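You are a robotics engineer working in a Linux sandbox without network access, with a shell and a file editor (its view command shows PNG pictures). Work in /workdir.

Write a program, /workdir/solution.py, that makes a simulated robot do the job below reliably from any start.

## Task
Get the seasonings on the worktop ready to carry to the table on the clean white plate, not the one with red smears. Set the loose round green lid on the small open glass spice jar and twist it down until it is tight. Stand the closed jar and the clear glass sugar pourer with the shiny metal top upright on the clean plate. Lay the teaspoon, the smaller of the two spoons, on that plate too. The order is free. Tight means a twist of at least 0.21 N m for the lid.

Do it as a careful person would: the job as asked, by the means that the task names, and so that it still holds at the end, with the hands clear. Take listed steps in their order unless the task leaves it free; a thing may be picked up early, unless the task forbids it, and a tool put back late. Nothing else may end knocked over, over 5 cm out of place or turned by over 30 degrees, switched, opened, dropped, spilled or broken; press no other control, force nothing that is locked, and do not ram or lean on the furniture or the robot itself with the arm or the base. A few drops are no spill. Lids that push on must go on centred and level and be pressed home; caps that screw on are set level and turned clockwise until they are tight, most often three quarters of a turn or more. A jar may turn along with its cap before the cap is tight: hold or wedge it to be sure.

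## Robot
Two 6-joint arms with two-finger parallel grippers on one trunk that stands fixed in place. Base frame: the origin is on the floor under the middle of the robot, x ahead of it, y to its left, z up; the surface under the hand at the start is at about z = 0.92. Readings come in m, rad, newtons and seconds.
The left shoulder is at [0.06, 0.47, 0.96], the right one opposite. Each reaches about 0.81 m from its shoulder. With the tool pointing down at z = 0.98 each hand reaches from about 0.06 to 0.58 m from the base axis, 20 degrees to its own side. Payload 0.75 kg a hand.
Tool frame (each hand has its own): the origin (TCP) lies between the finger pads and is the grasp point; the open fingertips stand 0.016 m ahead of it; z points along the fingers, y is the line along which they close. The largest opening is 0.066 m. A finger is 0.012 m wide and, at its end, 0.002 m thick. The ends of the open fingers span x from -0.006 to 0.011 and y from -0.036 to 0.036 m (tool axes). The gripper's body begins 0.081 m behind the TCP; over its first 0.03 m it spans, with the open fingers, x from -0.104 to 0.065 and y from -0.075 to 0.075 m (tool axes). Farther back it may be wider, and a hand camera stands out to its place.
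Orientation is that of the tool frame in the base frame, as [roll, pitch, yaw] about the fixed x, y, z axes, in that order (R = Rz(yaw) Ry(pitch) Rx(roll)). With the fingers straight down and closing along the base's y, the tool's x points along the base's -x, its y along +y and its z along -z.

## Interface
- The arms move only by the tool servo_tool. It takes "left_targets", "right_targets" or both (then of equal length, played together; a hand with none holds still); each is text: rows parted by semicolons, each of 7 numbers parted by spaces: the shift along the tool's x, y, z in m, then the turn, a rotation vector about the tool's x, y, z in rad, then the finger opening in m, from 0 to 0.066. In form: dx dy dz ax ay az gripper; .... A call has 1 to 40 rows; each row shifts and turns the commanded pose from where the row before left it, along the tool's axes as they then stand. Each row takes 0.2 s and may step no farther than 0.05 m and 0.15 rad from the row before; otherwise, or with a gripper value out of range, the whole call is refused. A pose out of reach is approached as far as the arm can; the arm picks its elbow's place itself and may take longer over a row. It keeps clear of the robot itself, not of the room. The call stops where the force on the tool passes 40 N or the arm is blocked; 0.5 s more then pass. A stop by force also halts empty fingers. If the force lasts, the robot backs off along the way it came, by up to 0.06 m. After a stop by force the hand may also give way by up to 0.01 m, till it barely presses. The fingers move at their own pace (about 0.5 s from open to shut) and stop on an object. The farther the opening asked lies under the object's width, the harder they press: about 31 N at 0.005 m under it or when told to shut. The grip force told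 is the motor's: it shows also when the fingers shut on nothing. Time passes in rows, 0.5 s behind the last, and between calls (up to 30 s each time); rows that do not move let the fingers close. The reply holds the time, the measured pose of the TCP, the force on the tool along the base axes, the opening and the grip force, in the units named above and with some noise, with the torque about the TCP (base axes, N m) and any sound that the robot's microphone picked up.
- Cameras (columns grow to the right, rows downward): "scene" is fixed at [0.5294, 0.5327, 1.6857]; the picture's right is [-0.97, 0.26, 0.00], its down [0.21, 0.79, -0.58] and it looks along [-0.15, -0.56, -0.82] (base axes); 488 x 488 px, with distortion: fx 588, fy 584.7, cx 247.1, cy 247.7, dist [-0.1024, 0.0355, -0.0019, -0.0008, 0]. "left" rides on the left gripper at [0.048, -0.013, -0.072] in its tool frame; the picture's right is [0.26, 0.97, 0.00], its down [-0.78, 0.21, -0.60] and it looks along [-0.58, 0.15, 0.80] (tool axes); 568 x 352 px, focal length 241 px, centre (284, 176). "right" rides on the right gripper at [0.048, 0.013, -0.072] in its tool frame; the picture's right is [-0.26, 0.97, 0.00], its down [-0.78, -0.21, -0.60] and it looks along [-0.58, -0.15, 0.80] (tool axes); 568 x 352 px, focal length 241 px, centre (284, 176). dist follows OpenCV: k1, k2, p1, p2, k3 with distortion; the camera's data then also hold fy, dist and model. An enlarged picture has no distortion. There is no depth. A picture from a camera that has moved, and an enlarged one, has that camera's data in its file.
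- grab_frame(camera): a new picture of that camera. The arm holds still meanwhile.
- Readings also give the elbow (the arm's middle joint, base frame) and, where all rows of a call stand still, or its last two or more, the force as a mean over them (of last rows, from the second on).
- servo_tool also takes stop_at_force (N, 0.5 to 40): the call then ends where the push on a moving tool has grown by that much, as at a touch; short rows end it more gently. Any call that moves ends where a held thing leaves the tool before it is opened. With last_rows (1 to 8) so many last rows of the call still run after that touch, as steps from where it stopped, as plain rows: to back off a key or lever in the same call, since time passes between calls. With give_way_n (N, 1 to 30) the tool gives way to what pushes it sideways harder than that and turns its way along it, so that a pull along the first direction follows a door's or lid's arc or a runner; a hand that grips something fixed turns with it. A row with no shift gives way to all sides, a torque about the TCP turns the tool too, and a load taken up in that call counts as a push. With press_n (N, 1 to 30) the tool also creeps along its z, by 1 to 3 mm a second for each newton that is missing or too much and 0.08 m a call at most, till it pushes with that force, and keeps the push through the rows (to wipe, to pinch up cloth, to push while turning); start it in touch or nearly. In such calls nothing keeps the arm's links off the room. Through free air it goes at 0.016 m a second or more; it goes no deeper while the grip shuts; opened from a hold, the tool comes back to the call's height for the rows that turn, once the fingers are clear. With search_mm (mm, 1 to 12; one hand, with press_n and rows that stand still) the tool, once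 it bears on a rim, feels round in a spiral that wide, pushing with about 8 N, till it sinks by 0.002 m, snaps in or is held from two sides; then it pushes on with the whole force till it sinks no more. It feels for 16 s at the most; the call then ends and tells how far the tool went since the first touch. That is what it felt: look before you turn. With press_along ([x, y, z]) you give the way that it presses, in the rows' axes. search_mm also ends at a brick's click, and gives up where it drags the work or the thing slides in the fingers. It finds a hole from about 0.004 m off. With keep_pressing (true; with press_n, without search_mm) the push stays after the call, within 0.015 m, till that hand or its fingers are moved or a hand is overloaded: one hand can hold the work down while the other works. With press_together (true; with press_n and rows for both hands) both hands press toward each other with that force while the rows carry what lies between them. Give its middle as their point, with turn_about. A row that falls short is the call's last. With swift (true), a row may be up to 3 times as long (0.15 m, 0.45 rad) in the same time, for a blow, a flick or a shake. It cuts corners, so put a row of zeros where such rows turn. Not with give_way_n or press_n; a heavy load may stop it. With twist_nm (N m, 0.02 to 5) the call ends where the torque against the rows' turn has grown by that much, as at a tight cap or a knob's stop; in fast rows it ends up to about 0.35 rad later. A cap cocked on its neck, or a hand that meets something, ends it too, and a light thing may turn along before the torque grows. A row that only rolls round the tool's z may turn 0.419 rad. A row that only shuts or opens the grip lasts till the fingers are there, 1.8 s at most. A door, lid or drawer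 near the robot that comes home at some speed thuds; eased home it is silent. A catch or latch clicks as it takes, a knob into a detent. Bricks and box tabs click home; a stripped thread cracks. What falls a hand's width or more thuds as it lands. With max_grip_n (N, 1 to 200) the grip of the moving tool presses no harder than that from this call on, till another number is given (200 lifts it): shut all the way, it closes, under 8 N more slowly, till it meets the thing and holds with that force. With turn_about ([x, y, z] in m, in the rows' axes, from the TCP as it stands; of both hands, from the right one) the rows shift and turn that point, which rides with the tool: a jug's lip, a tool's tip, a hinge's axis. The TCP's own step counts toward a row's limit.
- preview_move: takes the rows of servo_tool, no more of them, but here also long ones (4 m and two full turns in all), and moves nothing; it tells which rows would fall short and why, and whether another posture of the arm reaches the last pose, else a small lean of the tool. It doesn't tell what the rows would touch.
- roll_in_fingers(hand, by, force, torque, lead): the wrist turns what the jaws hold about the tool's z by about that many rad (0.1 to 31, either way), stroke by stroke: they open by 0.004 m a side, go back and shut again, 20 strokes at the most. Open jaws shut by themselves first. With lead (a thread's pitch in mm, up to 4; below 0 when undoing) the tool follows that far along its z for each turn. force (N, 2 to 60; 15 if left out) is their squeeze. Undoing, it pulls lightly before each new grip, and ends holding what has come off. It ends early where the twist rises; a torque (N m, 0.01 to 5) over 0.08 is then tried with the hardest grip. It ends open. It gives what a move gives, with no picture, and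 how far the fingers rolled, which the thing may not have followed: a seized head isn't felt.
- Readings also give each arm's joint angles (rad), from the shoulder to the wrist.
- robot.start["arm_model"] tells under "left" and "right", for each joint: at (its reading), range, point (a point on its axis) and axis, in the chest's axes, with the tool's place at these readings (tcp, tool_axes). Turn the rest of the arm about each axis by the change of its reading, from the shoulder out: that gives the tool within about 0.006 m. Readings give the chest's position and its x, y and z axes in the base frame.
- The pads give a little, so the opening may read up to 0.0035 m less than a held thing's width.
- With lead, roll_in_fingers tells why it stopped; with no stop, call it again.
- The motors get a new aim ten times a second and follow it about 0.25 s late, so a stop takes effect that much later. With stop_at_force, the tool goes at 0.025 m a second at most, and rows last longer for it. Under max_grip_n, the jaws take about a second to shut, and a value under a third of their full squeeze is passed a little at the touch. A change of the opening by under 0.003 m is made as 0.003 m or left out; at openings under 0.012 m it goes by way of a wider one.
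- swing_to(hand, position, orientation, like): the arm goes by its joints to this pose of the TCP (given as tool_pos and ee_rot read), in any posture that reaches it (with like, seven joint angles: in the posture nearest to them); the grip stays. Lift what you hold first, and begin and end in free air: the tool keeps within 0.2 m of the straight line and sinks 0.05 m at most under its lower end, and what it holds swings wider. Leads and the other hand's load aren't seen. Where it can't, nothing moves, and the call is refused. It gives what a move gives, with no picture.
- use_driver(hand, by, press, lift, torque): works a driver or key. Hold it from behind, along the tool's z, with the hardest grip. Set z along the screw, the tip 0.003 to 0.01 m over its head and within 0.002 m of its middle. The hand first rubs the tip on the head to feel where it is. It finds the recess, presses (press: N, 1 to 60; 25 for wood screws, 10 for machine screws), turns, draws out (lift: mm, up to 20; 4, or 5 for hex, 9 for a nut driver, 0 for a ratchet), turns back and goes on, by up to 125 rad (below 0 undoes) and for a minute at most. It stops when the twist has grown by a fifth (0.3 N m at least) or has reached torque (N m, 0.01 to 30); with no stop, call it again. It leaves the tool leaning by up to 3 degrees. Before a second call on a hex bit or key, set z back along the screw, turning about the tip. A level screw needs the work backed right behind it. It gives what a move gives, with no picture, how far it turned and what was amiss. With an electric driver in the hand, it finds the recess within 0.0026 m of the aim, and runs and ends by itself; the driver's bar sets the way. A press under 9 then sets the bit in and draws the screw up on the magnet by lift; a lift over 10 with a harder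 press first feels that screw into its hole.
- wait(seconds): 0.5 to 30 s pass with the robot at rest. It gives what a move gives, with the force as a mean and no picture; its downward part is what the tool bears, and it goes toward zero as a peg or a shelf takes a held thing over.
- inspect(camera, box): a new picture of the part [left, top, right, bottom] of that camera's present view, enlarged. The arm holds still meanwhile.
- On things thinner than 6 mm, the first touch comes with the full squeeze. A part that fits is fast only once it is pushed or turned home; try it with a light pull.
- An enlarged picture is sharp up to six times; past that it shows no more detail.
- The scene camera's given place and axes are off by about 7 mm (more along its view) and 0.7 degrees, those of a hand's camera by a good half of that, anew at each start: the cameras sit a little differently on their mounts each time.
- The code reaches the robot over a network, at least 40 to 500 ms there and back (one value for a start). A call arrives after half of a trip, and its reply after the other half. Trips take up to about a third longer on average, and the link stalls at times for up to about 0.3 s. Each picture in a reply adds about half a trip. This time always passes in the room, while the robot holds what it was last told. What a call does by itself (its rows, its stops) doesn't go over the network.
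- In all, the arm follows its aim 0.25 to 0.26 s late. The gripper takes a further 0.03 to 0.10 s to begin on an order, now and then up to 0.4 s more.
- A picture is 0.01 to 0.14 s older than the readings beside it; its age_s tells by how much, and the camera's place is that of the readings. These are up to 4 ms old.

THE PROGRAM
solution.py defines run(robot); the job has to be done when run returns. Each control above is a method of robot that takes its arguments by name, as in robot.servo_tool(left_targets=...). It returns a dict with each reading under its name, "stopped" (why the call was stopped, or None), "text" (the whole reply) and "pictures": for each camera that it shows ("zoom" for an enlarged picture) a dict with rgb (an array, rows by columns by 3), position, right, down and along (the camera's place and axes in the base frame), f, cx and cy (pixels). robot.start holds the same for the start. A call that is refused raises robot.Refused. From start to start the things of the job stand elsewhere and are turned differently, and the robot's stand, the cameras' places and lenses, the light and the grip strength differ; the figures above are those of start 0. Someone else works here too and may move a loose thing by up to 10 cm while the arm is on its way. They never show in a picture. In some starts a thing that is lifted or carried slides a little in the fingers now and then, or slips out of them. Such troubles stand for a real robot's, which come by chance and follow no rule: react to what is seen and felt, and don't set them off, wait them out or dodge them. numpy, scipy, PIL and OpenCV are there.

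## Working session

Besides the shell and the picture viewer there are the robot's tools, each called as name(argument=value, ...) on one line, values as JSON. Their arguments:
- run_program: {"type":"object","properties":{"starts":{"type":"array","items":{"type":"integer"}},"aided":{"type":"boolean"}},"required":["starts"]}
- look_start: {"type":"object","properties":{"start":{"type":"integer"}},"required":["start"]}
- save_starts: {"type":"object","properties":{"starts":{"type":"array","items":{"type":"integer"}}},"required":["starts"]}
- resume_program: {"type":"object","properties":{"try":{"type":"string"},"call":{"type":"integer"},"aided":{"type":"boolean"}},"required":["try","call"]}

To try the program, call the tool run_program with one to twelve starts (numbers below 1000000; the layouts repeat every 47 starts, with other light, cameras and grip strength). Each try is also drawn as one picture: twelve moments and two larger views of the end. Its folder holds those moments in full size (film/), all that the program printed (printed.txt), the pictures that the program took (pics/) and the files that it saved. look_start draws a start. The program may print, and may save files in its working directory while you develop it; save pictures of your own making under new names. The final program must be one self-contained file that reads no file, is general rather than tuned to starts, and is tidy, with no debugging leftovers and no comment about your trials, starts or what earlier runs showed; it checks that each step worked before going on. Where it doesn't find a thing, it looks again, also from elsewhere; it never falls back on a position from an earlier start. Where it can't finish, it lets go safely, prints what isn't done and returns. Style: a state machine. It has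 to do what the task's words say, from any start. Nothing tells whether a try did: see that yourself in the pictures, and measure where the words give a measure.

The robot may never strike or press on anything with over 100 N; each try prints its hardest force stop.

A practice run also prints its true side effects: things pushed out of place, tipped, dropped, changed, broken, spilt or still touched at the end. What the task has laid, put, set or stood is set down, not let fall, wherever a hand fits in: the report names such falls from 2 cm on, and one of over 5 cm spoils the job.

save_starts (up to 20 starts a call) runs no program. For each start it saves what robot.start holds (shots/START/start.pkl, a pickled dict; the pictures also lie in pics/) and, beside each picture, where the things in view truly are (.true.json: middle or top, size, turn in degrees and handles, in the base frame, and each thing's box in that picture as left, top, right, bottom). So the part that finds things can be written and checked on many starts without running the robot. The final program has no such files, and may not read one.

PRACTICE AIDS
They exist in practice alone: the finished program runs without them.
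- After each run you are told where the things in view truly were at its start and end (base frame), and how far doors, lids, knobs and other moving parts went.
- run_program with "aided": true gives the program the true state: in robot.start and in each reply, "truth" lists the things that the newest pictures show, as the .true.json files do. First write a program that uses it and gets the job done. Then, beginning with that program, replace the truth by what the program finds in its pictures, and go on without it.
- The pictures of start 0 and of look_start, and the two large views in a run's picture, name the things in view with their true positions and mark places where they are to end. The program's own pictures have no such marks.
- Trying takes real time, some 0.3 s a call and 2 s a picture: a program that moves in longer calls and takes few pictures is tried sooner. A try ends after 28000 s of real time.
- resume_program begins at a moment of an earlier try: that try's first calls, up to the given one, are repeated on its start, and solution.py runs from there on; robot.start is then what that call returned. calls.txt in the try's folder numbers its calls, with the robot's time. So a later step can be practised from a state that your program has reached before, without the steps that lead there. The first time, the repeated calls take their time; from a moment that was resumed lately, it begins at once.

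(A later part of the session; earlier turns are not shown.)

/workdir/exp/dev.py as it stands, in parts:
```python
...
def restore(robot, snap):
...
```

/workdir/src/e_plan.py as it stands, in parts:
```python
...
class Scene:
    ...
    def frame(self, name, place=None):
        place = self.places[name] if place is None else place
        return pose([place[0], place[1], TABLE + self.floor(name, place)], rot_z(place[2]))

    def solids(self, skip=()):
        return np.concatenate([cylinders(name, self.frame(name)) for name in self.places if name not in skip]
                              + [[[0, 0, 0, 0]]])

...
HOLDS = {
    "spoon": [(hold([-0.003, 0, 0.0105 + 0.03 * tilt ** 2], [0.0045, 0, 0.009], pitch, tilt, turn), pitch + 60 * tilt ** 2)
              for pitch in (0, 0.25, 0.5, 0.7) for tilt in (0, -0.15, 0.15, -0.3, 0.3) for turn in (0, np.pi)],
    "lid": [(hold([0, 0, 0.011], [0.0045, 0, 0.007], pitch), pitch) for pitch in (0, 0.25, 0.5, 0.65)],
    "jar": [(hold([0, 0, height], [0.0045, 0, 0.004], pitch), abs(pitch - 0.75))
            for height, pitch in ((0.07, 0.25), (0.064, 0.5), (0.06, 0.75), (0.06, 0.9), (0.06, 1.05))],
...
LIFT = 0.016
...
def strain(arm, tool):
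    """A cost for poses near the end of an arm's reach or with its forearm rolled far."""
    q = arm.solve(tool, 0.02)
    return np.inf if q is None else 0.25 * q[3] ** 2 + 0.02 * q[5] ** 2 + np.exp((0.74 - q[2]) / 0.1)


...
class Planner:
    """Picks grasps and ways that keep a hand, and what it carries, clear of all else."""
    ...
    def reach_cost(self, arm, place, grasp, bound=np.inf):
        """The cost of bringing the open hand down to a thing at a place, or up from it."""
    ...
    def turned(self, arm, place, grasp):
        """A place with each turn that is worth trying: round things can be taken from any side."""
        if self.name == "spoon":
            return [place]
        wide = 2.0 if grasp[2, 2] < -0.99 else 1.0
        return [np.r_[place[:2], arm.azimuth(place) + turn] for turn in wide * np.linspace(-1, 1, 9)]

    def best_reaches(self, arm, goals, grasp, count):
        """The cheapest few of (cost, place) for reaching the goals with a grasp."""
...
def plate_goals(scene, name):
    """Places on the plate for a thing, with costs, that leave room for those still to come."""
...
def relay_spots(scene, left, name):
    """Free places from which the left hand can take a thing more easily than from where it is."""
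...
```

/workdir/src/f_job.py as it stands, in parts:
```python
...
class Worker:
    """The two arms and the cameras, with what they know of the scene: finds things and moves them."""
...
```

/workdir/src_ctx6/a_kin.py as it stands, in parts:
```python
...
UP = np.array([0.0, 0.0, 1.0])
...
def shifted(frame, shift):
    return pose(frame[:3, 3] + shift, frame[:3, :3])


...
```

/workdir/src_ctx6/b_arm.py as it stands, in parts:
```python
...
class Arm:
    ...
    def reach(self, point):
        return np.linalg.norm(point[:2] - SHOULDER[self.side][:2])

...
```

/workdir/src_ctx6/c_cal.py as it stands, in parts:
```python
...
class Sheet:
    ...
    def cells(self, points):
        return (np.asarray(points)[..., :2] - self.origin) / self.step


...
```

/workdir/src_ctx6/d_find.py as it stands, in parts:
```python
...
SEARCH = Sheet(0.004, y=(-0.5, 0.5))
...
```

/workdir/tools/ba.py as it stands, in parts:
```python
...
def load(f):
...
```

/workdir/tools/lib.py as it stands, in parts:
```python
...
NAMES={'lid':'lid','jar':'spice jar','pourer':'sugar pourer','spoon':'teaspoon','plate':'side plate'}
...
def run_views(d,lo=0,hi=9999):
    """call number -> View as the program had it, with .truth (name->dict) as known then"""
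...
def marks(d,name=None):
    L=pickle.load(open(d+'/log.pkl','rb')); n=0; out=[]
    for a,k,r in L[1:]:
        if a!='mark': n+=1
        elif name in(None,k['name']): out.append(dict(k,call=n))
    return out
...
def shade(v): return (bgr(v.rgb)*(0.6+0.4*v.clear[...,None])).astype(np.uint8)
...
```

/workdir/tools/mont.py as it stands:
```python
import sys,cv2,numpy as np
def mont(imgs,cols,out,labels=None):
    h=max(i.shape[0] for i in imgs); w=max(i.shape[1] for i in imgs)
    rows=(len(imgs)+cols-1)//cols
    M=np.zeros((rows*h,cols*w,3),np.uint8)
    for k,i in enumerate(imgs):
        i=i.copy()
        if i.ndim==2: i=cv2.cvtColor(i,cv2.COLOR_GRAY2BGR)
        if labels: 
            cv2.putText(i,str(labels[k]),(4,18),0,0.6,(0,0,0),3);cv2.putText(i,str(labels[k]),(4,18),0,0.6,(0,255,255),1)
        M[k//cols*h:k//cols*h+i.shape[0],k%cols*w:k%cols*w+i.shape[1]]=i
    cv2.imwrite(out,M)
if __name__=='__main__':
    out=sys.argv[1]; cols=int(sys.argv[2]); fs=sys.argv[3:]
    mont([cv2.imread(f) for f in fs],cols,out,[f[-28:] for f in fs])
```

```bash
cd /workdir && cat exp/rec.py; cat tools/tr.py tools/sum.py tools/ov.py tools/dry.py; python3 tools/tr.py runs/024_start34 | cut -c1-200 | tail -40
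```

```text
# ---- development only
import pickle, copy, traceback
np.set_printoptions(suppress=True, linewidth=200, precision=2)
LOG = []
def mark(name, **k): LOG.append(('mark', dict(k, name=name), {}))
class Rec:
    def __init__(s, robot):
        s.r = robot; s.start = robot.start; s.Refused = robot.Refused; s.truth = {}; s.keep('start', {}, robot.start)
    def keep(s, n, k, r):
        c = dict(r); c['pictures'] = {}
        for t in r.get('truth') or []: s.truth[t['name']] = t
        if n != 'start':
            for cam, p in (r.get('pictures') or {}).items():
                p = dict(p); p['png'] = cv2.imencode('.png', np.asarray(p.pop('rgb')))[1]; c['pictures'][cam] = p
        LOG.append((n, k, c))
    def __getattr__(s, n):
        f = getattr(s.r, n)
        def call(**k):
            try: r = f(**k)
            except s.Refused as e:
                mark('refused', call_name=n, text=str(e), truth=s.truth, places={}, tools=[]); raise
            s.keep(n, k, r); return r
        return call
def recorded(f):
    def run(robot):
        try: f(Rec(robot))
        except Exception: print(traceback.format_exc()[-900:])
        finally: pickle.dump(LOG, open('log.pkl', 'wb'))
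    return run
"""prints the trace of a run"""
import pickle,sys,numpy as np,re
np.set_printoptions(suppress=True,linewidth=200,precision=1)
NAMES={'lid':'lid','jar':'spice jar','pourer':'sugar pourer','spoon':'teaspoon','plate':'side plate'}
def short(t): return ' | '.join(l for l in t.split('\n') if not re.match(r'(left|right)_(tool_pos|ee_rot|joint|elbow|gripper|torque|contact)|chest|clock|stops so far|head pan|(left|right)_mean force|(left|right) joints allow',l))
def show(d,verbose=False,lo=0,hi=9999):
    L=pickle.load(open(d+'/log.pkl','rb')); n=0; clock=0; rv=[]; F=[]; off=np.zeros(2)
    for name,k,r in L[1:]:
        if name!='mark':
            n+=1; clock=r.get('clock',clock)
            if lo<=n<=hi and 'text' in r and name not in('grab_frame','inspect') and short(r['text']).strip(): print(n,name,'>>',short(r['text'])[:420])
            continue
        w=k['name']
        if not lo<=n<=hi: continue
        if w=='review':
            if k['seen']>.5 and (verbose or k['score']<0.35): rv.append('%s %.2f/%.1f'%(k['thing'][:3],k['score'],k['seen']))
            continue
        if rv and w!='found': print('     rv:',', '.join(rv)); rv=[]
        if w=='found':
            t=k['truth'].get(NAMES[k['thing']]); e=(k['place'][:2]-t['centre'][:2])*1e3 if t else np.zeros(2); F.append(e); rv.append('%s %.2f %s'%(k['thing'][:3],k['score'],e.round(0))); off=np.median(F,0); continue
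        o=[]
        for a,v in k.items():
            if a in('name','snap','truth','tools','text','places','place'): continue
            if a=='miss': v=np.r_[v[:3]*1e3,np.degrees(v[3:])]
            if a=='grasp' and v is not None: v='p%.2f'%np.arccos(-v[2,2])
            if a=='goal' and v is not None: v=str((v*[1e3,1e3,57.3]).round(0))
            if a=='width': v=round(v*1e3,1)
            if isinstance(v,float): v=round(v,3)
            o.append(str(v) if a in('thing','state','arm','grasp') else f'{a}={v}')
        t=k['truth'].get(NAMES.get(k.get('thing')))
        if t and 'place' in k: o.append('err=%s'%((k['place'][:2]-t['centre'][:2])*1e3-off).round(1))
        if t and w in('lid','placed','sought','again'): o.append('z%.0f tilt %s'%(t['centre'][2]*1e3-920,t['tilt']))
        elif t and verbose: o.append('T%s tilt %s'%(t['centre'],t['tilt']))
        if not(w=='state' and k['state']=='choose' and not verbose): print(n,'%.0fs'%clock,w,' '.join(o))
    if rv: print('     rv:',', '.join(rv))
if __name__=='__main__':
    a=sys.argv[1:]; v='-v' in a; a=[x for x in a if x!='-v']
    show(a[0],v,*map(int,a[1:]))
"""one-paragraph summary of runs: moves, alarms, lid data, worst errors"""
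exec(open('/workdir/tools/lib.py').read())
for d in sys.argv[1:]:
    if not os.path.exists(d+'/log.pkl'): continue
    M=marks(d); o=[]; off=frame_offset(d); worst={}
    for m in M:
        n=m['name']; t=m['truth'].get(NAMES.get(m.get('thing')))
        if n=='surveyed' and not m['ok']: o.append('BADCAL')
        if n=='plan' and m['arm']: o.append('%s:%s%.0f'%(m['thing'][:3],m['arm'][0],m['cost']))
        if n=='moved': o.append('MOVED %s@%d(%.0f,%.0f)'%(m['thing'][:3],m['call'],*m['shift'][:2]))
        if n=='state' and m['state']=='recover': o.append('RECOVER@%d'%m['call'])
        if n=='trouble' and 'Trouble' not in m['text'][-150:]: o.append('EXC '+m['text'][-300:])
        if n=='state' and m['state']=='undo_lid': o.append('UNDO@%d'%m['call'])
        if n=='refused': o.append('refused@%d'%m['call'])
        if n=='sought': o.append('sank%.0f'%(m['sank']*1e3))
        if n=='lid': o.append('f%.0f'%(m['floor']*1e3))
        if n=='stroke': o.append('T%.1f:%d'%(m.get('turned',0),max(m['torques'])))
        if n=='at grasp' and np.linalg.norm(m['miss'][:3])>.003: o.append('miss%.0f@%d'%(np.linalg.norm(m['miss'][:3])*1e3,m['call']))
        if n=='down' and abs(m['miss'][2])>.003: o.append('down%+.0f@%d'%(m['miss'][2]*1e3,m['call']))
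        if n=='carried' and m['thing']=='spoon' and m['width']<.003: o.append('rolled')
        if n=='again' and t:
            e=np.linalg.norm(m['place'][:2]-off[:2]-t['centre'][:2])*1e3
            if e>6 or m['score']<.4: o.append('again %s@%d %.2f/%.0f'%(m['thing'][:3],m['call'],m['score'],e))
    T=M[-1]['truth']
    print(d[5:],' '.join(o),'| tilts',[T[NAMES[k]]['tilt'] for k in('spoon','jar','pourer','lid')],'lid-jar %.0f'%(1e3*(T['lid']['centre'][2]-T['spice jar']['centre'][2])))
"""python3 tools/ov.py RUN lo hi [call] : views of these calls with the outline of the things as the program had them at that call's last mark"""
exec(open('/workdir/tools/lib.py').read())
d,lo,hi=sys.argv[1],int(sys.argv[2]),int(sys.argv[3]); V=run_views(d,lo,hi); c=int(sys.argv[4]) if len(sys.argv)>4 else hi
m=[m for m in marks(d) if m['call']<=c][-1]; sc=Scene(); sc.places=dict(m['places'])
if 'place' in m and 'thing' in m: sc.places[m['thing']]=m['place']
ims=[]
for n,v in V.items():
    im=shade(v)
    for name,pl in sc.places.items():
        fl=m.get('floor',0) if name==m.get('thing') and 'floor' in m else sc.floor(name,pl)
        O=[spoon_outline(sh,pl[None],0)[0] if name=='spoon' else round_outline(*sh,pl[None],v.eye-(TABLE+fl)*UP,0.0)[0] for c_,w,sh in PARTS[name]]
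        for pts in O:
            for p in v.project(pts[0]+(TABLE+fl)*UP): cv2.circle(im,tuple(int(x) for x in p),2,(0,0,255),-1)
    ims.append(im)
mont(ims,3,'/tmp/a.png',list(V))
"""planner dry run on the true layouts"""
exec(open('/workdir/tools/lib.py').read())
import json
def true_scene(s):
    T=start_truth(f'start{s}'); sc=Scene(); sc.places={k:T[k] for k in ("plate","lid","jar","pourer","spoon")}
    off=T['lid'][:2]-[0.43,-0.25]; sc.edge=0.25+off[0]; P=SEARCH.points()[...,:2]-off; tk=np.zeros(SEARCH.shape,bool)
    for x,y,r in [(.605,-.145,.048),(.598,.175,.042),(.55,.198,.015),(.555,.295,.02),(.79,-.07,.1)]: tk|=np.hypot(P[...,0]-x,P[...,1]-y)<r
    lo=(abs(P[...,0]-.565)<.047)&(abs(P[...,1]+.28)<.07); tk|=(P[...,0]>.67)&(P[...,1]>.03); tk|=(P[...,0]>.64)&(P[...,1]<-.3)
    sc.crowding=np.dstack([np.maximum(0.2-SEARCH.step*(ndimage.distance_transform_edt(~t)-1),0) for t in(tk,lo)]).astype(np.float32)
    return sc
class Dry(Job):
    def __init__(s,n):
        Job.__init__(s,NS(Refused=Trouble,start=pickle.load(open('/workdir/shots/0/start.pkl','rb')))); s.scene=true_scene(n); s.out=[]
    def transfer(s,name,goals,arms,bound=TOO_COSTLY):
        t0=time.time(); m=Planner(s.scene,name).move(arms,goals(),bound)
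        if m.arm is None: s.out.append('%s:X(%.0fs)'%(name,time.time()-t0)); return False
        g=m.goal-(s.scene.places['plate'] if s.scene.off_plate_centre(m.goal)<.06 else 0)
        s.out.append('%s:%s %.1f p%.1f (%.3f %.3f) %.0fs'%(name[:3],m.arm.side[0],m.cost,np.arccos(-m.grasp[2,2]),g[0],g[1],time.time()-t0)); s.scene.places[name]=m.goal; return True
    def steady_jar(s):
        pl=Planner(s.scene,'lid'); T=steady_cost(s.scene,s.left,s.scene.places['jar'])[1]; pl.others=np.r_[pl.others,np.insert(apply(T,HAND_POINTS),2,0.005,1)]; pk=pl.picks([s.right],[(CAP_HOLD,0.0)])
        s.out.append('cap %.1f %s'%(work_cost(s.scene,s.left,s.right,s.scene.places['jar']),'%.1f'%pk[0][0] if pk else 'NOLID')); s.tight=s.scene.capped=True; del s.scene.places['lid']; return 'choose'
    def check(s): s.out.append('OK'); return 'finish'
    def let_go(s): pass
    def recover(s): return 'finish'
if __name__=='__main__':
    for n in map(int,sys.argv[1:]):
        j=Dry(n); j.work('choose'); print(n,' | '.join(j.out),flush=True)
305 430s plan pourer cost=5.0 None goal=None None
305 430s plan pourer cost=25.0 None goal=None None
305 430s plan pourer cost=25.0 None goal=None None
305 430s trouble 
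305 430s state recover
305 430s state look_again
308 430s again plate score=0.712 shift=[-0.2  0.   0. ] err=[0.2 0.3] z10 tilt 0
311 430s again jar score=0.763 shift=[ 0.1 -0.3  0. ] err=[-1.  -0.8] z56 tilt 0
314 430s again pourer score=0.684 shift=[0. 0. 0.] err=[1.3 0.5] z67 tilt 0
317 430s again spoon score=0.659 shift=[-0.1 -0.  -2. ] err=[-1.   0.6] z17 tilt 3
317 430s state stand_pourer
317 430s plan pourer cost=5.0 None goal=None None
317 430s plan pourer cost=5.0 None goal=None None
317 430s plan pourer cost=25.0 None goal=None None
317 430s plan pourer cost=25.0 None goal=None None
317 430s trouble 
317 430s state recover
317 430s state look_again
320 430s again plate score=0.754 shift=[0.1 0.  0. ] err=[0.3 0.3] z10 tilt 0
323 430s again jar score=0.762 shift=[0.  0.1 0. ] err=[-1.  -0.7] z56 tilt 0
326 430s again pourer score=0.682 shift=[0.  0.4 0. ] err=[1.3 0.9] z67 tilt 0
329 430s again spoon score=0.654 shift=[-0.  -0.3  0. ] err=[-1.   0.3] z17 tilt 3
329 430s state stand_pourer
329 430s plan pourer cost=5.0 None goal=None None
329 430s plan pourer cost=5.0 None goal=None None
329 430s plan pourer cost=25.0 None goal=None None
329 430s plan pourer cost=25.0 None goal=None None
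329 430s trouble 
329 430s state recover
329 430s state look_again
332 430s again plate score=0.726 shift=[-0.2  0.   0. ] err=[0.1 0.3] z10 tilt 0
335 430s again jar score=0.757 shift=[-0.3  0.1  0. ] err=[-1.3 -0.6] z56 tilt 0
338 430s again pourer score=0.685 shift=[-0.3  0.   0. ] err=[1.  0.9] z67 tilt 0
341 430s again spoon score=0.655 shift=[0.2 0.2 0. ] err=[-0.8  0.5] z17 tilt 3
341 430s state stand_pourer
341 430s plan pourer cost=5.0 None goal=None None
341 430s plan pourer cost=5.0 None goal=None None
341 430s plan pourer cost=25.0 None goal=None None
341 430s plan pourer cost=25.0 None goal=None None
341 430s trouble 
```

```bash
cd /workdir && ls runs/024_start34 runs/024_start34/film | head -50; ls runs | tail -30; df -h . | tail -1
```

```text
runs/024_start34:
calls.txt
film
film.png
log.pkl
pics
printed.txt
solution.py

runs/024_start34/film:
00_0s.png
01_19s.png
02_44s.png
03_66s.png
04_84s.png
05_143s.png
06_172s.png
07_221s.png
08_265s.png
09_319s.png
10_394s.png
11_461s.png
017_start19
017_start6
017_start9
018_start19
019_start19
020_start1
020_start10
020_start11
020_start19
020_start6
020_start9
021_start14
021_start15
021_start16
021_start17
021_start18
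021_start20
022_start23
022_start24
022_start27
022_start28
022_start29
022_start31
023_start29
024_start3
024_start32
024_start33
024_start34
024_start37
024_start8
/dev/vda        252G  6.6G   75G   9% /
```

```bash
cd /workdir && ls exp; cat exp/dev.py 2>/dev/null | head -60; python3 tools/tr.py runs/024_start34 0 258 | cut -c1-170 | grep -v "rv:" | head -70
```

```text
common.py
dev.py
e10.py
e11.py
e2.py
e3.py
e4.py
e5.py
e6.py
e7.py
e8.py
e9.py
kin2.py
rec.py
snap.py
sv.py
import base64
def _state(self):
    side = lambda a: a and a.side
    def own(a): 
        d = {n: v for n, v in a.__dict__.items() if n not in ('robot', 'reply', 'plain_view')}
        v = a.plain_view; d['pv'] = v and dict(lens=v.lens, mount=v.mount, slack=v.slack, shape=v.clear.shape); return d
    return pickle.dumps(dict(scene=copy.deepcopy(self.scene.__dict__), own={o.side: own(o) for o in (self.camera, *self.arms)},
        job={n: v for n, v in self.__dict__.items() if n not in ('robot', 'arms', 'left', 'right', 'camera', 'scene', 'held', 'lid_move')},
        lid_move=self.lid_move and dict(self.lid_move.__dict__, arm='right'),
        held=self.held and dict(self.held.__dict__, arm=self.held.arm.side)))
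def _trace(self, what, **k):
    if what == 'state':
        try: k['snap'] = _state(self)
        except Exception as e: k['snap_error'] = str(e)
    k['truth'] = copy.deepcopy(self.robot.truth); k['tools'] = [a.tool for a in self.arms]; k['places'] = dict(self.scene.places)
    mark(what, **k)
Worker.trace = _trace
_look = Worker.look
def _logged_look(self, owner, *more, **kw):
    v = _look(self, owner, *more, **kw); LOG[-1][2]['view'] = dict(eye=v.eye, axes=v.axes, clear=np.packbits(v.clear > 0), wood=list(owner.wood), joints=v.joints); return v
Worker.look = _logged_look
def restore(robot, snap):
    s = pickle.loads(base64.b64decode(snap)); j = Job(robot)
    j.scene.__dict__.update(s['scene']); j.__dict__.update(s['job'])
    for o in (j.camera, *j.arms):
        d = s['own'][o.side]; pv = d.pop('pv'); o.__dict__.update(d)
        if o is not j.camera: o.note(robot.start)
        if pv: v = o.plain_view = View.__new__(View); v.__dict__.update(pv, owner=o, clear=np.ones(pv['shape']))
    if s.get('lid_move'):
        j.lid_move = Move(0); j.lid_move.__dict__.update(s['lid_move']); j.lid_move.arm = j.right
    if s['held']:
        j.held = Move(0); j.held.__dict__.update(s['held']); j.held.arm = j.left if s['held']['arm'] == 'left' else j.right
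    return j
0 0s state survey
46 84s surveyed ok=True
46 84s state lay_spoon
46 84s plan spoon cost=5.0 None goal=None None
46 84s plan spoon cost=3.719 right goal=[358. -25. 300.] p0.25
58 130s at grasp spoon miss=[-0.2 -0.4 -0.8 -0.1  0.1  0.1] err=[-26.8 -69.5]
59 132s shut spoon width=0.0 miss=[ 1.3 -0.2 -0.6  0.1 -0.2 -0. ]
59 132s trouble 
59 132s state recover
66 142s state look_again
69 142s again plate score=0.867 shift=[0.8 0.7 0. ] err=[0.6 0.6] z10 tilt 0
72 142s again jar score=0.573 shift=[-0.1 -0.1  0. ] err=[-0.1  0.3] z50 tilt 0
75 142s again pourer score=0.627 shift=[-0.5  2.1  0. ] err=[1.1 1.5] z67 tilt 0
78 142s again lid score=0.823 shift=[2.1 0.7 0. ] err=[2.1 0.7] z9 tilt 0
81 142s again spoon score=0.665 shift=[ 28.8  71.1 -54. ] err=[2.  1.6] z7 tilt 5
81 142s state lay_spoon
81 142s plan spoon cost=3.028 left goal=[356. 140. -79.] p0.70
93 164s at grasp spoon miss=[ 0.  -0.7 -0.  -0.1 -0.3  0.1] err=[2.  1.6]
94 166s shut spoon width=5.2 miss=[ 0.2 -1.4  0.2 -0.3 -0.2  0.1]
95 172s carried spoon width=5.2 miss=[ 1.  -0.1  0.5  0.2 -0.6 -0. ]
100 177s down spoon width=5.2 miss=[ 3.3  1.2  1.3  0.2 -0.5  0.4]
102 181s placed spoon goal=[356. 140. -79.] z17 tilt 3
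102 181s state look_again
107 186s again spoon score=0.658 shift=[ 1.4  3.2 26. ] err=[-0.1  0.5] z17 tilt 3
107 186s state ready_jar
107 186s plan jar cost=1.545 right goal=[ 408. -125.   45.] p0.75
117 202s at grasp jar miss=[-0.2 -0.9  0.  -0.  -0.1 -0.2] err=[-0.1  0.3]
118 203s shut jar width=41.8 miss=[-0.1 -0.2  0.4  0.2 -0.2 -0.1]
119 207s carried jar width=41.8 miss=[ 0.4  0.6  1.  -0.2 -0.2 -0.2]
124 212s down jar width=41.8 miss=[ 0.  -0.   0.4  0.4 -0.2 -0.1]
126 215s placed jar goal=[ 408. -125.   45.] z50 tilt 0
126 215s state look_again
131 221s again jar score=0.493 shift=[ 1.8 -0.6  0. ] err=[ 1.8 -1.2] z50 tilt 0
131 221s state ready_jar
131 221s state steady_jar
141 238s at grasp jar miss=[ 0.4 -0.2 -0.3  0.  -0.1  0.1] err=[ 1.8 -1.2]
142 239s shut jar width=40.9 miss=[ 0.8 -0.3 -0.2 -0.   0.1  0.1]
142 239s state take_lid
153 254s at grasp lid miss=[ 0.4  0.6 -0.1 -0.   0.1 -0. ] err=[2.1 0.7]
154 256s shut lid width=37.4 miss=[ 0.2  1.2 -0.1 -0.5  0.2 -0. ]
155 265s state seat_lid
158 266s lid lid score=0.664 shift=[-1.  0.  0.] floor=0.106 err=[ 0.7 -0.2] z116 tilt 0
160 269s over lid miss=[ 0.1  0.7 -0.5  0.2 -0.2  0. ]
161 servo_tool >> the right tool went since the first touch: [-0.0051, -0.0026, -0.0009]
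161 287s sought lid miss=[ -5.5  -1.8 -18.8   2.2  -1.1  -0.8] sank=0.001 z98 tilt 1
163 290s state twist_lid
166 291s lid lid score=0.626 shift=[-2.  0.  0.] floor=0.085 err=[ 2.5 -0.5] z98 tilt 0
180 308s stroke lid torques=[3, 6, 6, 9, 11, 4, 7, 6, 6, 9] turned=1.742
182 311s state twist_lid
185 317s lid lid score=0.632 shift=[-2.  0.  0.] floor=0.086 err=[ 0.5 -0.5] z96 tilt 0
199 334s stroke lid torques=[12, 2, 3, 12, 8, 11, 9, 4, 6, 14] turned=3.483
201 336s state twist_lid
204 342s lid lid score=0.621 shift=[-2.  1.  0.] floor=0.085 err=[0.5 0.5] z95 tilt 0
221 362s stroke lid torques=[6, 0, 6, 5, 12, 31, 38, 42, 51, 45] turned=4.733
227 378s state look_again
232 387s again jar score=0.713 shift=[-2.  1.  0.] err=[ 0.5 -0.5] z50 tilt 0
232 387s state stand_jar
232 387s plan jar cost=2.51 left goal=[392. 186. -41.] p1.05
242 403s at grasp jar miss=[-0.2 -0.   0.1  0.  -0.   0.2] err=[ 0.5 -0.5]
243 404s shut jar width=41.5 miss=[ 0.4 -0.1 -0.   0.2  0.1  0.1]
244 413s carried jar width=41.5 miss=[-0.4 -0.7  0.6 -0.1 -0.2  0.1]
250 419s down jar width=41.5 miss=[-1.3 -1.   0.4 -0.1 -0.1 -0.1]
252 423s placed jar goal=[392. 186. -41.] z56 tilt 0
252 423s state look_again
257 430s again jar score=0.76 shift=[-0.6  1.5  0. ] err=[-1.  -0.7] z56 tilt 0
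257 430s state stand_pourer
257 430s plan pourer cost=5.0 None goal=None None
257 430s plan pourer cost=5.0 None goal=None None
257 430s plan pourer cost=25.0 None goal=None None
257 430s plan pourer cost=25.0 None goal=None None
```

View /workdir/runs/024_start34/film/11_461s.png

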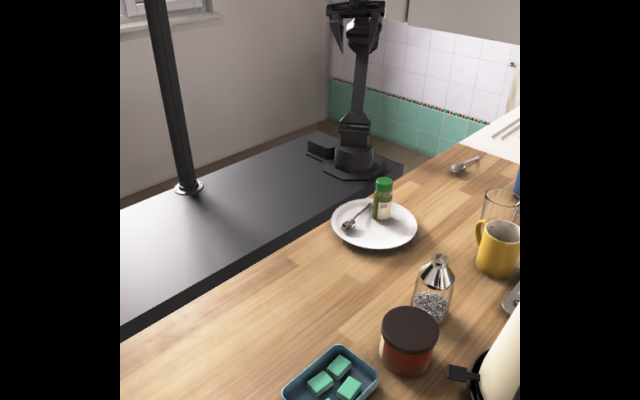

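```bash
cd /workdir && cat > tools/snapjob.py <<'EOF'
"""job_at(run, call): the job object as it was at a state mark"""
exec(open('/workdir/tools/lib.py').read())
exec(open('/workdir/exp/rec.py').read()); exec(open('/workdir/exp/dev.py').read())
Worker.trace=lambda *a,**k: None
def job_at(d,call):
    M=[m for m in marks(d,'state') if m['call']<=call][-1]
    return restore(NS(Refused=Trouble,start=pickle.load(open('/workdir/shots/0/start.pkl','rb'))),base64.b64encode(M['snap']))
def chart_png(sc,f='/tmp/a.png'):
    im=np.zeros(SEARCH.shape+(3,),np.uint8); im[...,2]=255*(sc.crowding[...,0]>.199); im[...,0]=255*(sc.crowding[...,1]>.199)
    im=cv2.resize(im,None,fx=4,fy=4,interpolation=0)
    for x,y,r,t in sc.solids():
        c=SEARCH.cells([x,y])*4; cv2.circle(im,(int(c[1]),int(c[0])),int(r*1000),(0,255,0),1)
    cv2.imwrite(f,im[::-1,::-1])
EOF
cat > /tmp/t.py <<'EOF'
exec(open('/workdir/tools/snapjob.py').read())
j=job_at('runs/024_start34',257); sc=j.scene; chart_png(sc)
print(sc.places, sc.edge)
pl=Planner(sc,'pourer')
for arm in j.arms:
    print(arm.side,arm.reach(sc.places['pourer']))
    for k,(g,e) in enumerate(HOLDS['pourer']):
        row=[]
        for p in pl.turned(arm,sc.places['pourer'],g):
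            T=sc.frame('pourer',p)@g; s=max(strain(arm,T),strain(arm,shifted(T,LIFT*UP)))
            row.append('%5.1f/%5.1f'%(s,pl.reach_cost(arm,p,g)))
        print(k,' '.join(row))
goals=plate_goals(sc,'pourer'); print(len(goals),[round(c,1) for p,c in goals])
for arm in j.arms:
  for k,(g,e) in enumerate(HOLDS['pourer']): print(arm.side,k,[(round(c,1),p) for c,p in pl.best_reaches(arm,goals,g,3)])
print(len(relay_spots(sc,j.left,'pourer')))
EOF
python3 /tmp/t.py
```

```text
{'plate': array([0.4 , 0.15, 0.  ]), 'pourer': array([0.64, 0.01, 0.  ]), 'spoon': array([ 0.36,  0.14, -1.34]), 'jar': array([ 0.39,  0.19, -0.71])} 0.308
left 0.7362366603205793
0   inf/  inf   inf/  inf   inf/  inf   inf/  inf   inf/  inf   inf/  inf   inf/  inf   inf/  inf   inf/  inf
1   inf/  inf   inf/  inf   inf/  inf   inf/  inf   inf/  inf   inf/  inf   inf/  inf   inf/  inf   inf/  inf
2   inf/  inf   inf/  inf   inf/  inf   inf/  inf   inf/  inf   inf/  inf   inf/  inf   inf/  inf   inf/  inf
3   inf/  inf   inf/  inf   inf/  inf   inf/  inf   inf/  inf   inf/  inf   inf/  inf   inf/  inf   inf/  inf
4   inf/  inf   inf/  inf   inf/  inf   inf/  inf  12.7/ 12.7   inf/  inf   inf/  inf   inf/  inf   inf/  inf
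right 0.7540241508068558
0   inf/  inf   inf/  inf   inf/  inf   inf/  inf   inf/  inf   inf/  inf   inf/  inf   inf/  inf   inf/  inf
1   inf/  inf   inf/  inf   inf/  inf   inf/  inf   inf/  inf   inf/  inf   inf/  inf   inf/  inf   inf/  inf
2   inf/  inf   inf/  inf   inf/  inf   inf/  inf   inf/  inf   inf/  inf   inf/  inf   inf/  inf   inf/  inf
3   inf/  inf   inf/  inf   inf/  inf   inf/  inf   inf/  inf   inf/  inf   inf/  inf   inf/  inf   inf/  inf
4   inf/  inf   inf/  inf   inf/  inf   inf/  inf   inf/  inf   inf/  inf   inf/  inf   inf/  inf   inf/  inf
9 [np.float64(2.4), np.float64(2.3), np.float64(2.3), np.float64(1.0), np.float64(1.7), np.float64(2.3), np.float64(0.9), np.float64(1.1), np.float64(1.9)]
left 0 [(np.float64(0.9), array([ 0.42,  0.13, -0.76])), (np.float64(1.0), array([ 0.42,  0.13, -0.76])), (np.float64(1.1), array([ 0.43,  0.13, -0.74]))]
left 1 [(np.float64(0.9), array([ 0.42,  0.13, -0.76])), (np.float64(1.0), array([ 0.42,  0.13, -0.76])), (np.float64(1.1), array([ 0.43,  0.13, -0.74]))]
left 2 [(np.float64(0.9), array([ 0.42,  0.13, -0.76])), (np.float64(1.1), array([ 0.42,  0.13, -0.76])), (np.float64(1.2), array([ 0.43,  0.13, -0.74]))]
left 3 [(np.float64(1.2), array([ 0.42,  0.13, -0.26])), (np.float64(1.3), array([ 0.42,  0.13, -0.76])), (np.float64(1.4), array([ 0.43,  0.13, -0.74]))]
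left 4 [(np.float64(1.4), array([0.42, 0.13, 0.24])), (np.float64(1.5), array([0.42, 0.13, 0.24])), (np.float64(1.6), array([0.43, 0.13, 0.26]))]
right 0 []
right 1 []
right 2 []
right 3 [(np.float64(1.9), array([0.42, 0.13, 1.02])), (np.float64(2.2), array([0.42, 0.13, 1.03])), (np.float64(2.8), array([0.42, 0.12, 1.03]))]
right 4 [(np.float64(1.0), array([0.42, 0.13, 1.02])), (np.float64(1.2), array([0.42, 0.13, 1.03])), (np.float64(1.3), array([0.43, 0.13, 1.02]))]
70<string>:23: DeprecationWarning: Pickle, copy, and deepcopy support will be removed from itertools in Python 3.14.
```

View /tmp/a.png

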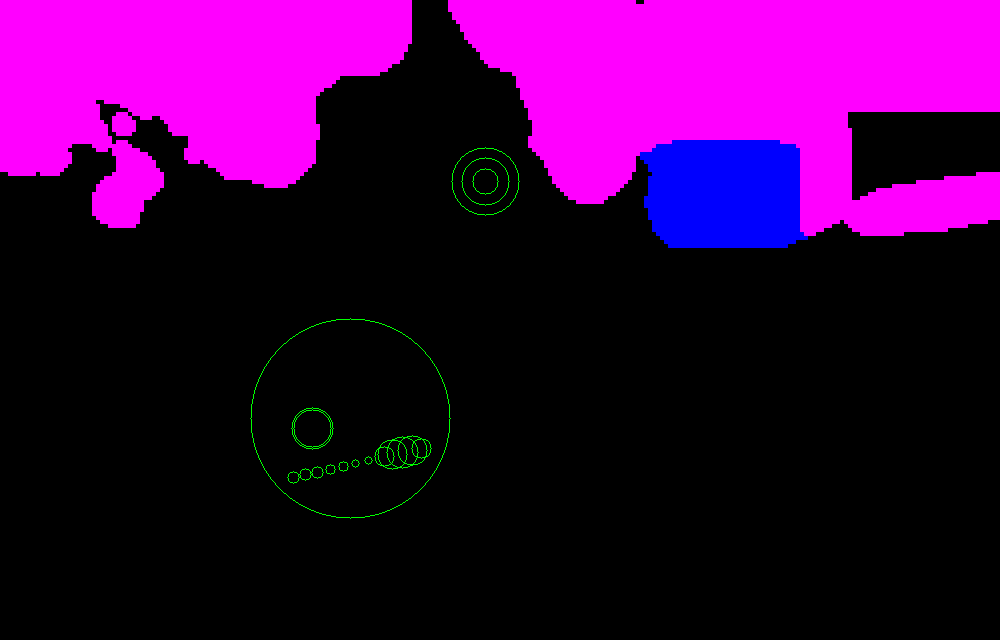

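```bash
cd /workdir && cat > /tmp/sl.py <<'EOF'
exec(open('/workdir/tools/lib.py').read())
rows=[]
for d in sorted(glob.glob('/workdir/runs/0[12]*_start*')):
    if int(d.split('/')[-1][:3])<13 or not os.path.exists(d+'/log.pkl'): continue
    try: M=marks(d)
    except Exception as e: continue
    plan=None
    for i,m in enumerate(M):
        if m['name']=='plan' and m.get('arm'): plan=m
        if m['name']=='shut': shut=m
        if m['name']=='carried' and plan:
            k=0 if plan['arm']=='left' else 1; nm=NAMES[m['thing']]
            nx=M[i+1] if i+1<len(M) else None
            if nx is None or nx['name']!='review' or nm not in shut['truth']: 
                print(d[-13:],m['call'],m['thing'],'LOST w',round(shut['width']*1e3,1),round(m['width']*1e3,1)); continue
            a=np.array(shut['truth'][nm]['centre']); b=np.array(nx['truth'][nm]['centre'])
            Ta,Tb=shut['tools'][k],nx['tools'][k]
            rel=Tb[:3,:3]@(Tb[:3,:3].T@(b-Tb[:3,3])-Ta[:3,:3].T@(a-Ta[:3,3]))
            stale=np.allclose(a,b)
            rows.append((d[-13:],m['call'],m['thing'],plan['arm'],np.arccos(-plan['grasp'][2,2]),rel*1e3,nx['truth'][nm]['tilt'],shut['width']*1e3,m['width']*1e3,stale,(b[2]-.92)*1e3))
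print(len(rows),collections.Counter(r[2] for r in rows))
for r in rows:
    if abs(r[5][2])>3.5 or (r[6]>3 and r[2]!='spoon') or abs(r[7]-r[8])>.8: print(r[0],r[1],r[2],r[3],'p%.2f'%r[4],r[5].round(0),'tilt',r[6],'w %.1f %.1f'%r[7:9],'STALE' if r[9] else '','z%.0f'%r[10])
for t in('jar','pourer','spoon'):
    z=np.array([r[5][2] for r in rows if r[2]==t and not r[9]]); print(t,np.percentile(z,[5,25,50,75,95]))
EOF
python3 /tmp/sl.py
```

```text
s/015_start12 72 spoon LOST w 4.8 1.9
ns/015_start8 59 spoon LOST w 5.1 2.0
184 Counter({'jar': 89, 'spoon': 54, 'pourer': 40, 'lid': 1})
ns/015_start2 213 jar left p0.75 [ 3. -2. -4.] tilt 2 w 41.2 41.2  z86
ns/015_start4 121 jar right p0.75 [  3.   7. -19.] tilt 9 w 41.8 41.4  z52
s/016_start19 94 jar right p0.75 [0. 0. 0.] tilt 5 w 39.0 39.0  z67
s/021_start14 207 jar left p0.90 [ 1.  1. -6.] tilt 3 w 41.1 41.1  z81
s/022_start24 285 pourer left p0.95 [-1.  3. -3.] tilt 3 w 25.2 23.4  z102
s/024_start37 236 jar left p0.90 [  9.   3. -32.] tilt 5 w 41.1 37.2  z59
s/024_start37 240 jar left p0.90 [  9.   2. -31.] tilt 5 w 41.1 37.2  z59
s/024_start37 244 jar left p0.90 [  7.   4. -31.] tilt 4 w 41.1 37.2  z59
ns/024_start8 60 spoon left p0.75 [-5.  4.  4.] tilt 71 w 4.7 2.0  z48
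jar [-5.16 -0.53 -0.2   0.12  0.57]
pourer [-1.36 -0.77 -0.47 -0.04  0.52]
spoon [-0.7  -0.49 -0.17  0.35  0.82]
```

```bash
cd /workdir && cat > /tmp/t.py <<'EOF'
exec(open('/workdir/tools/lib.py').read())
ims=[];lab=[]
for d,c in [('015_start4',121),('024_start37',236),('021_start14',207),('022_start24',285),('024_start34',244),('024_start34',119)]:
    V=run_views('runs/'+d,c+1,c+3)
    for n,v in V.items(): ims.append(shade(v)); lab.append(f'{d} {n}')
mont(ims,3,'/tmp/a.png',lab)
EOF
python3 /tmp/t.py; cat tools/mont.py
```

```text
import sys,cv2,numpy as np
def mont(imgs,cols,out,labels=None):
    h=max(i.shape[0] for i in imgs); w=max(i.shape[1] for i in imgs)
    rows=(len(imgs)+cols-1)//cols
    M=np.zeros((rows*h,cols*w,3),np.uint8)
    for k,i in enumerate(imgs):
        i=i.copy()
        if i.ndim==2: i=cv2.cvtColor(i,cv2.COLOR_GRAY2BGR)
        if labels: 
            cv2.putText(i,str(labels[k]),(4,18),0,0.6,(0,0,0),3);cv2.putText(i,str(labels[k]),(4,18),0,0.6,(0,255,255),1)
        M[k//cols*h:k//cols*h+i.shape[0],k%cols*w:k%cols*w+i.shape[1]]=i
    cv2.imwrite(out,M)
if __name__=='__main__':
    out=sys.argv[1]; cols=int(sys.argv[2]); fs=sys.argv[3:]
    mont([cv2.imread(f) for f in fs],cols,out,[f[-28:] for f in fs])
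```

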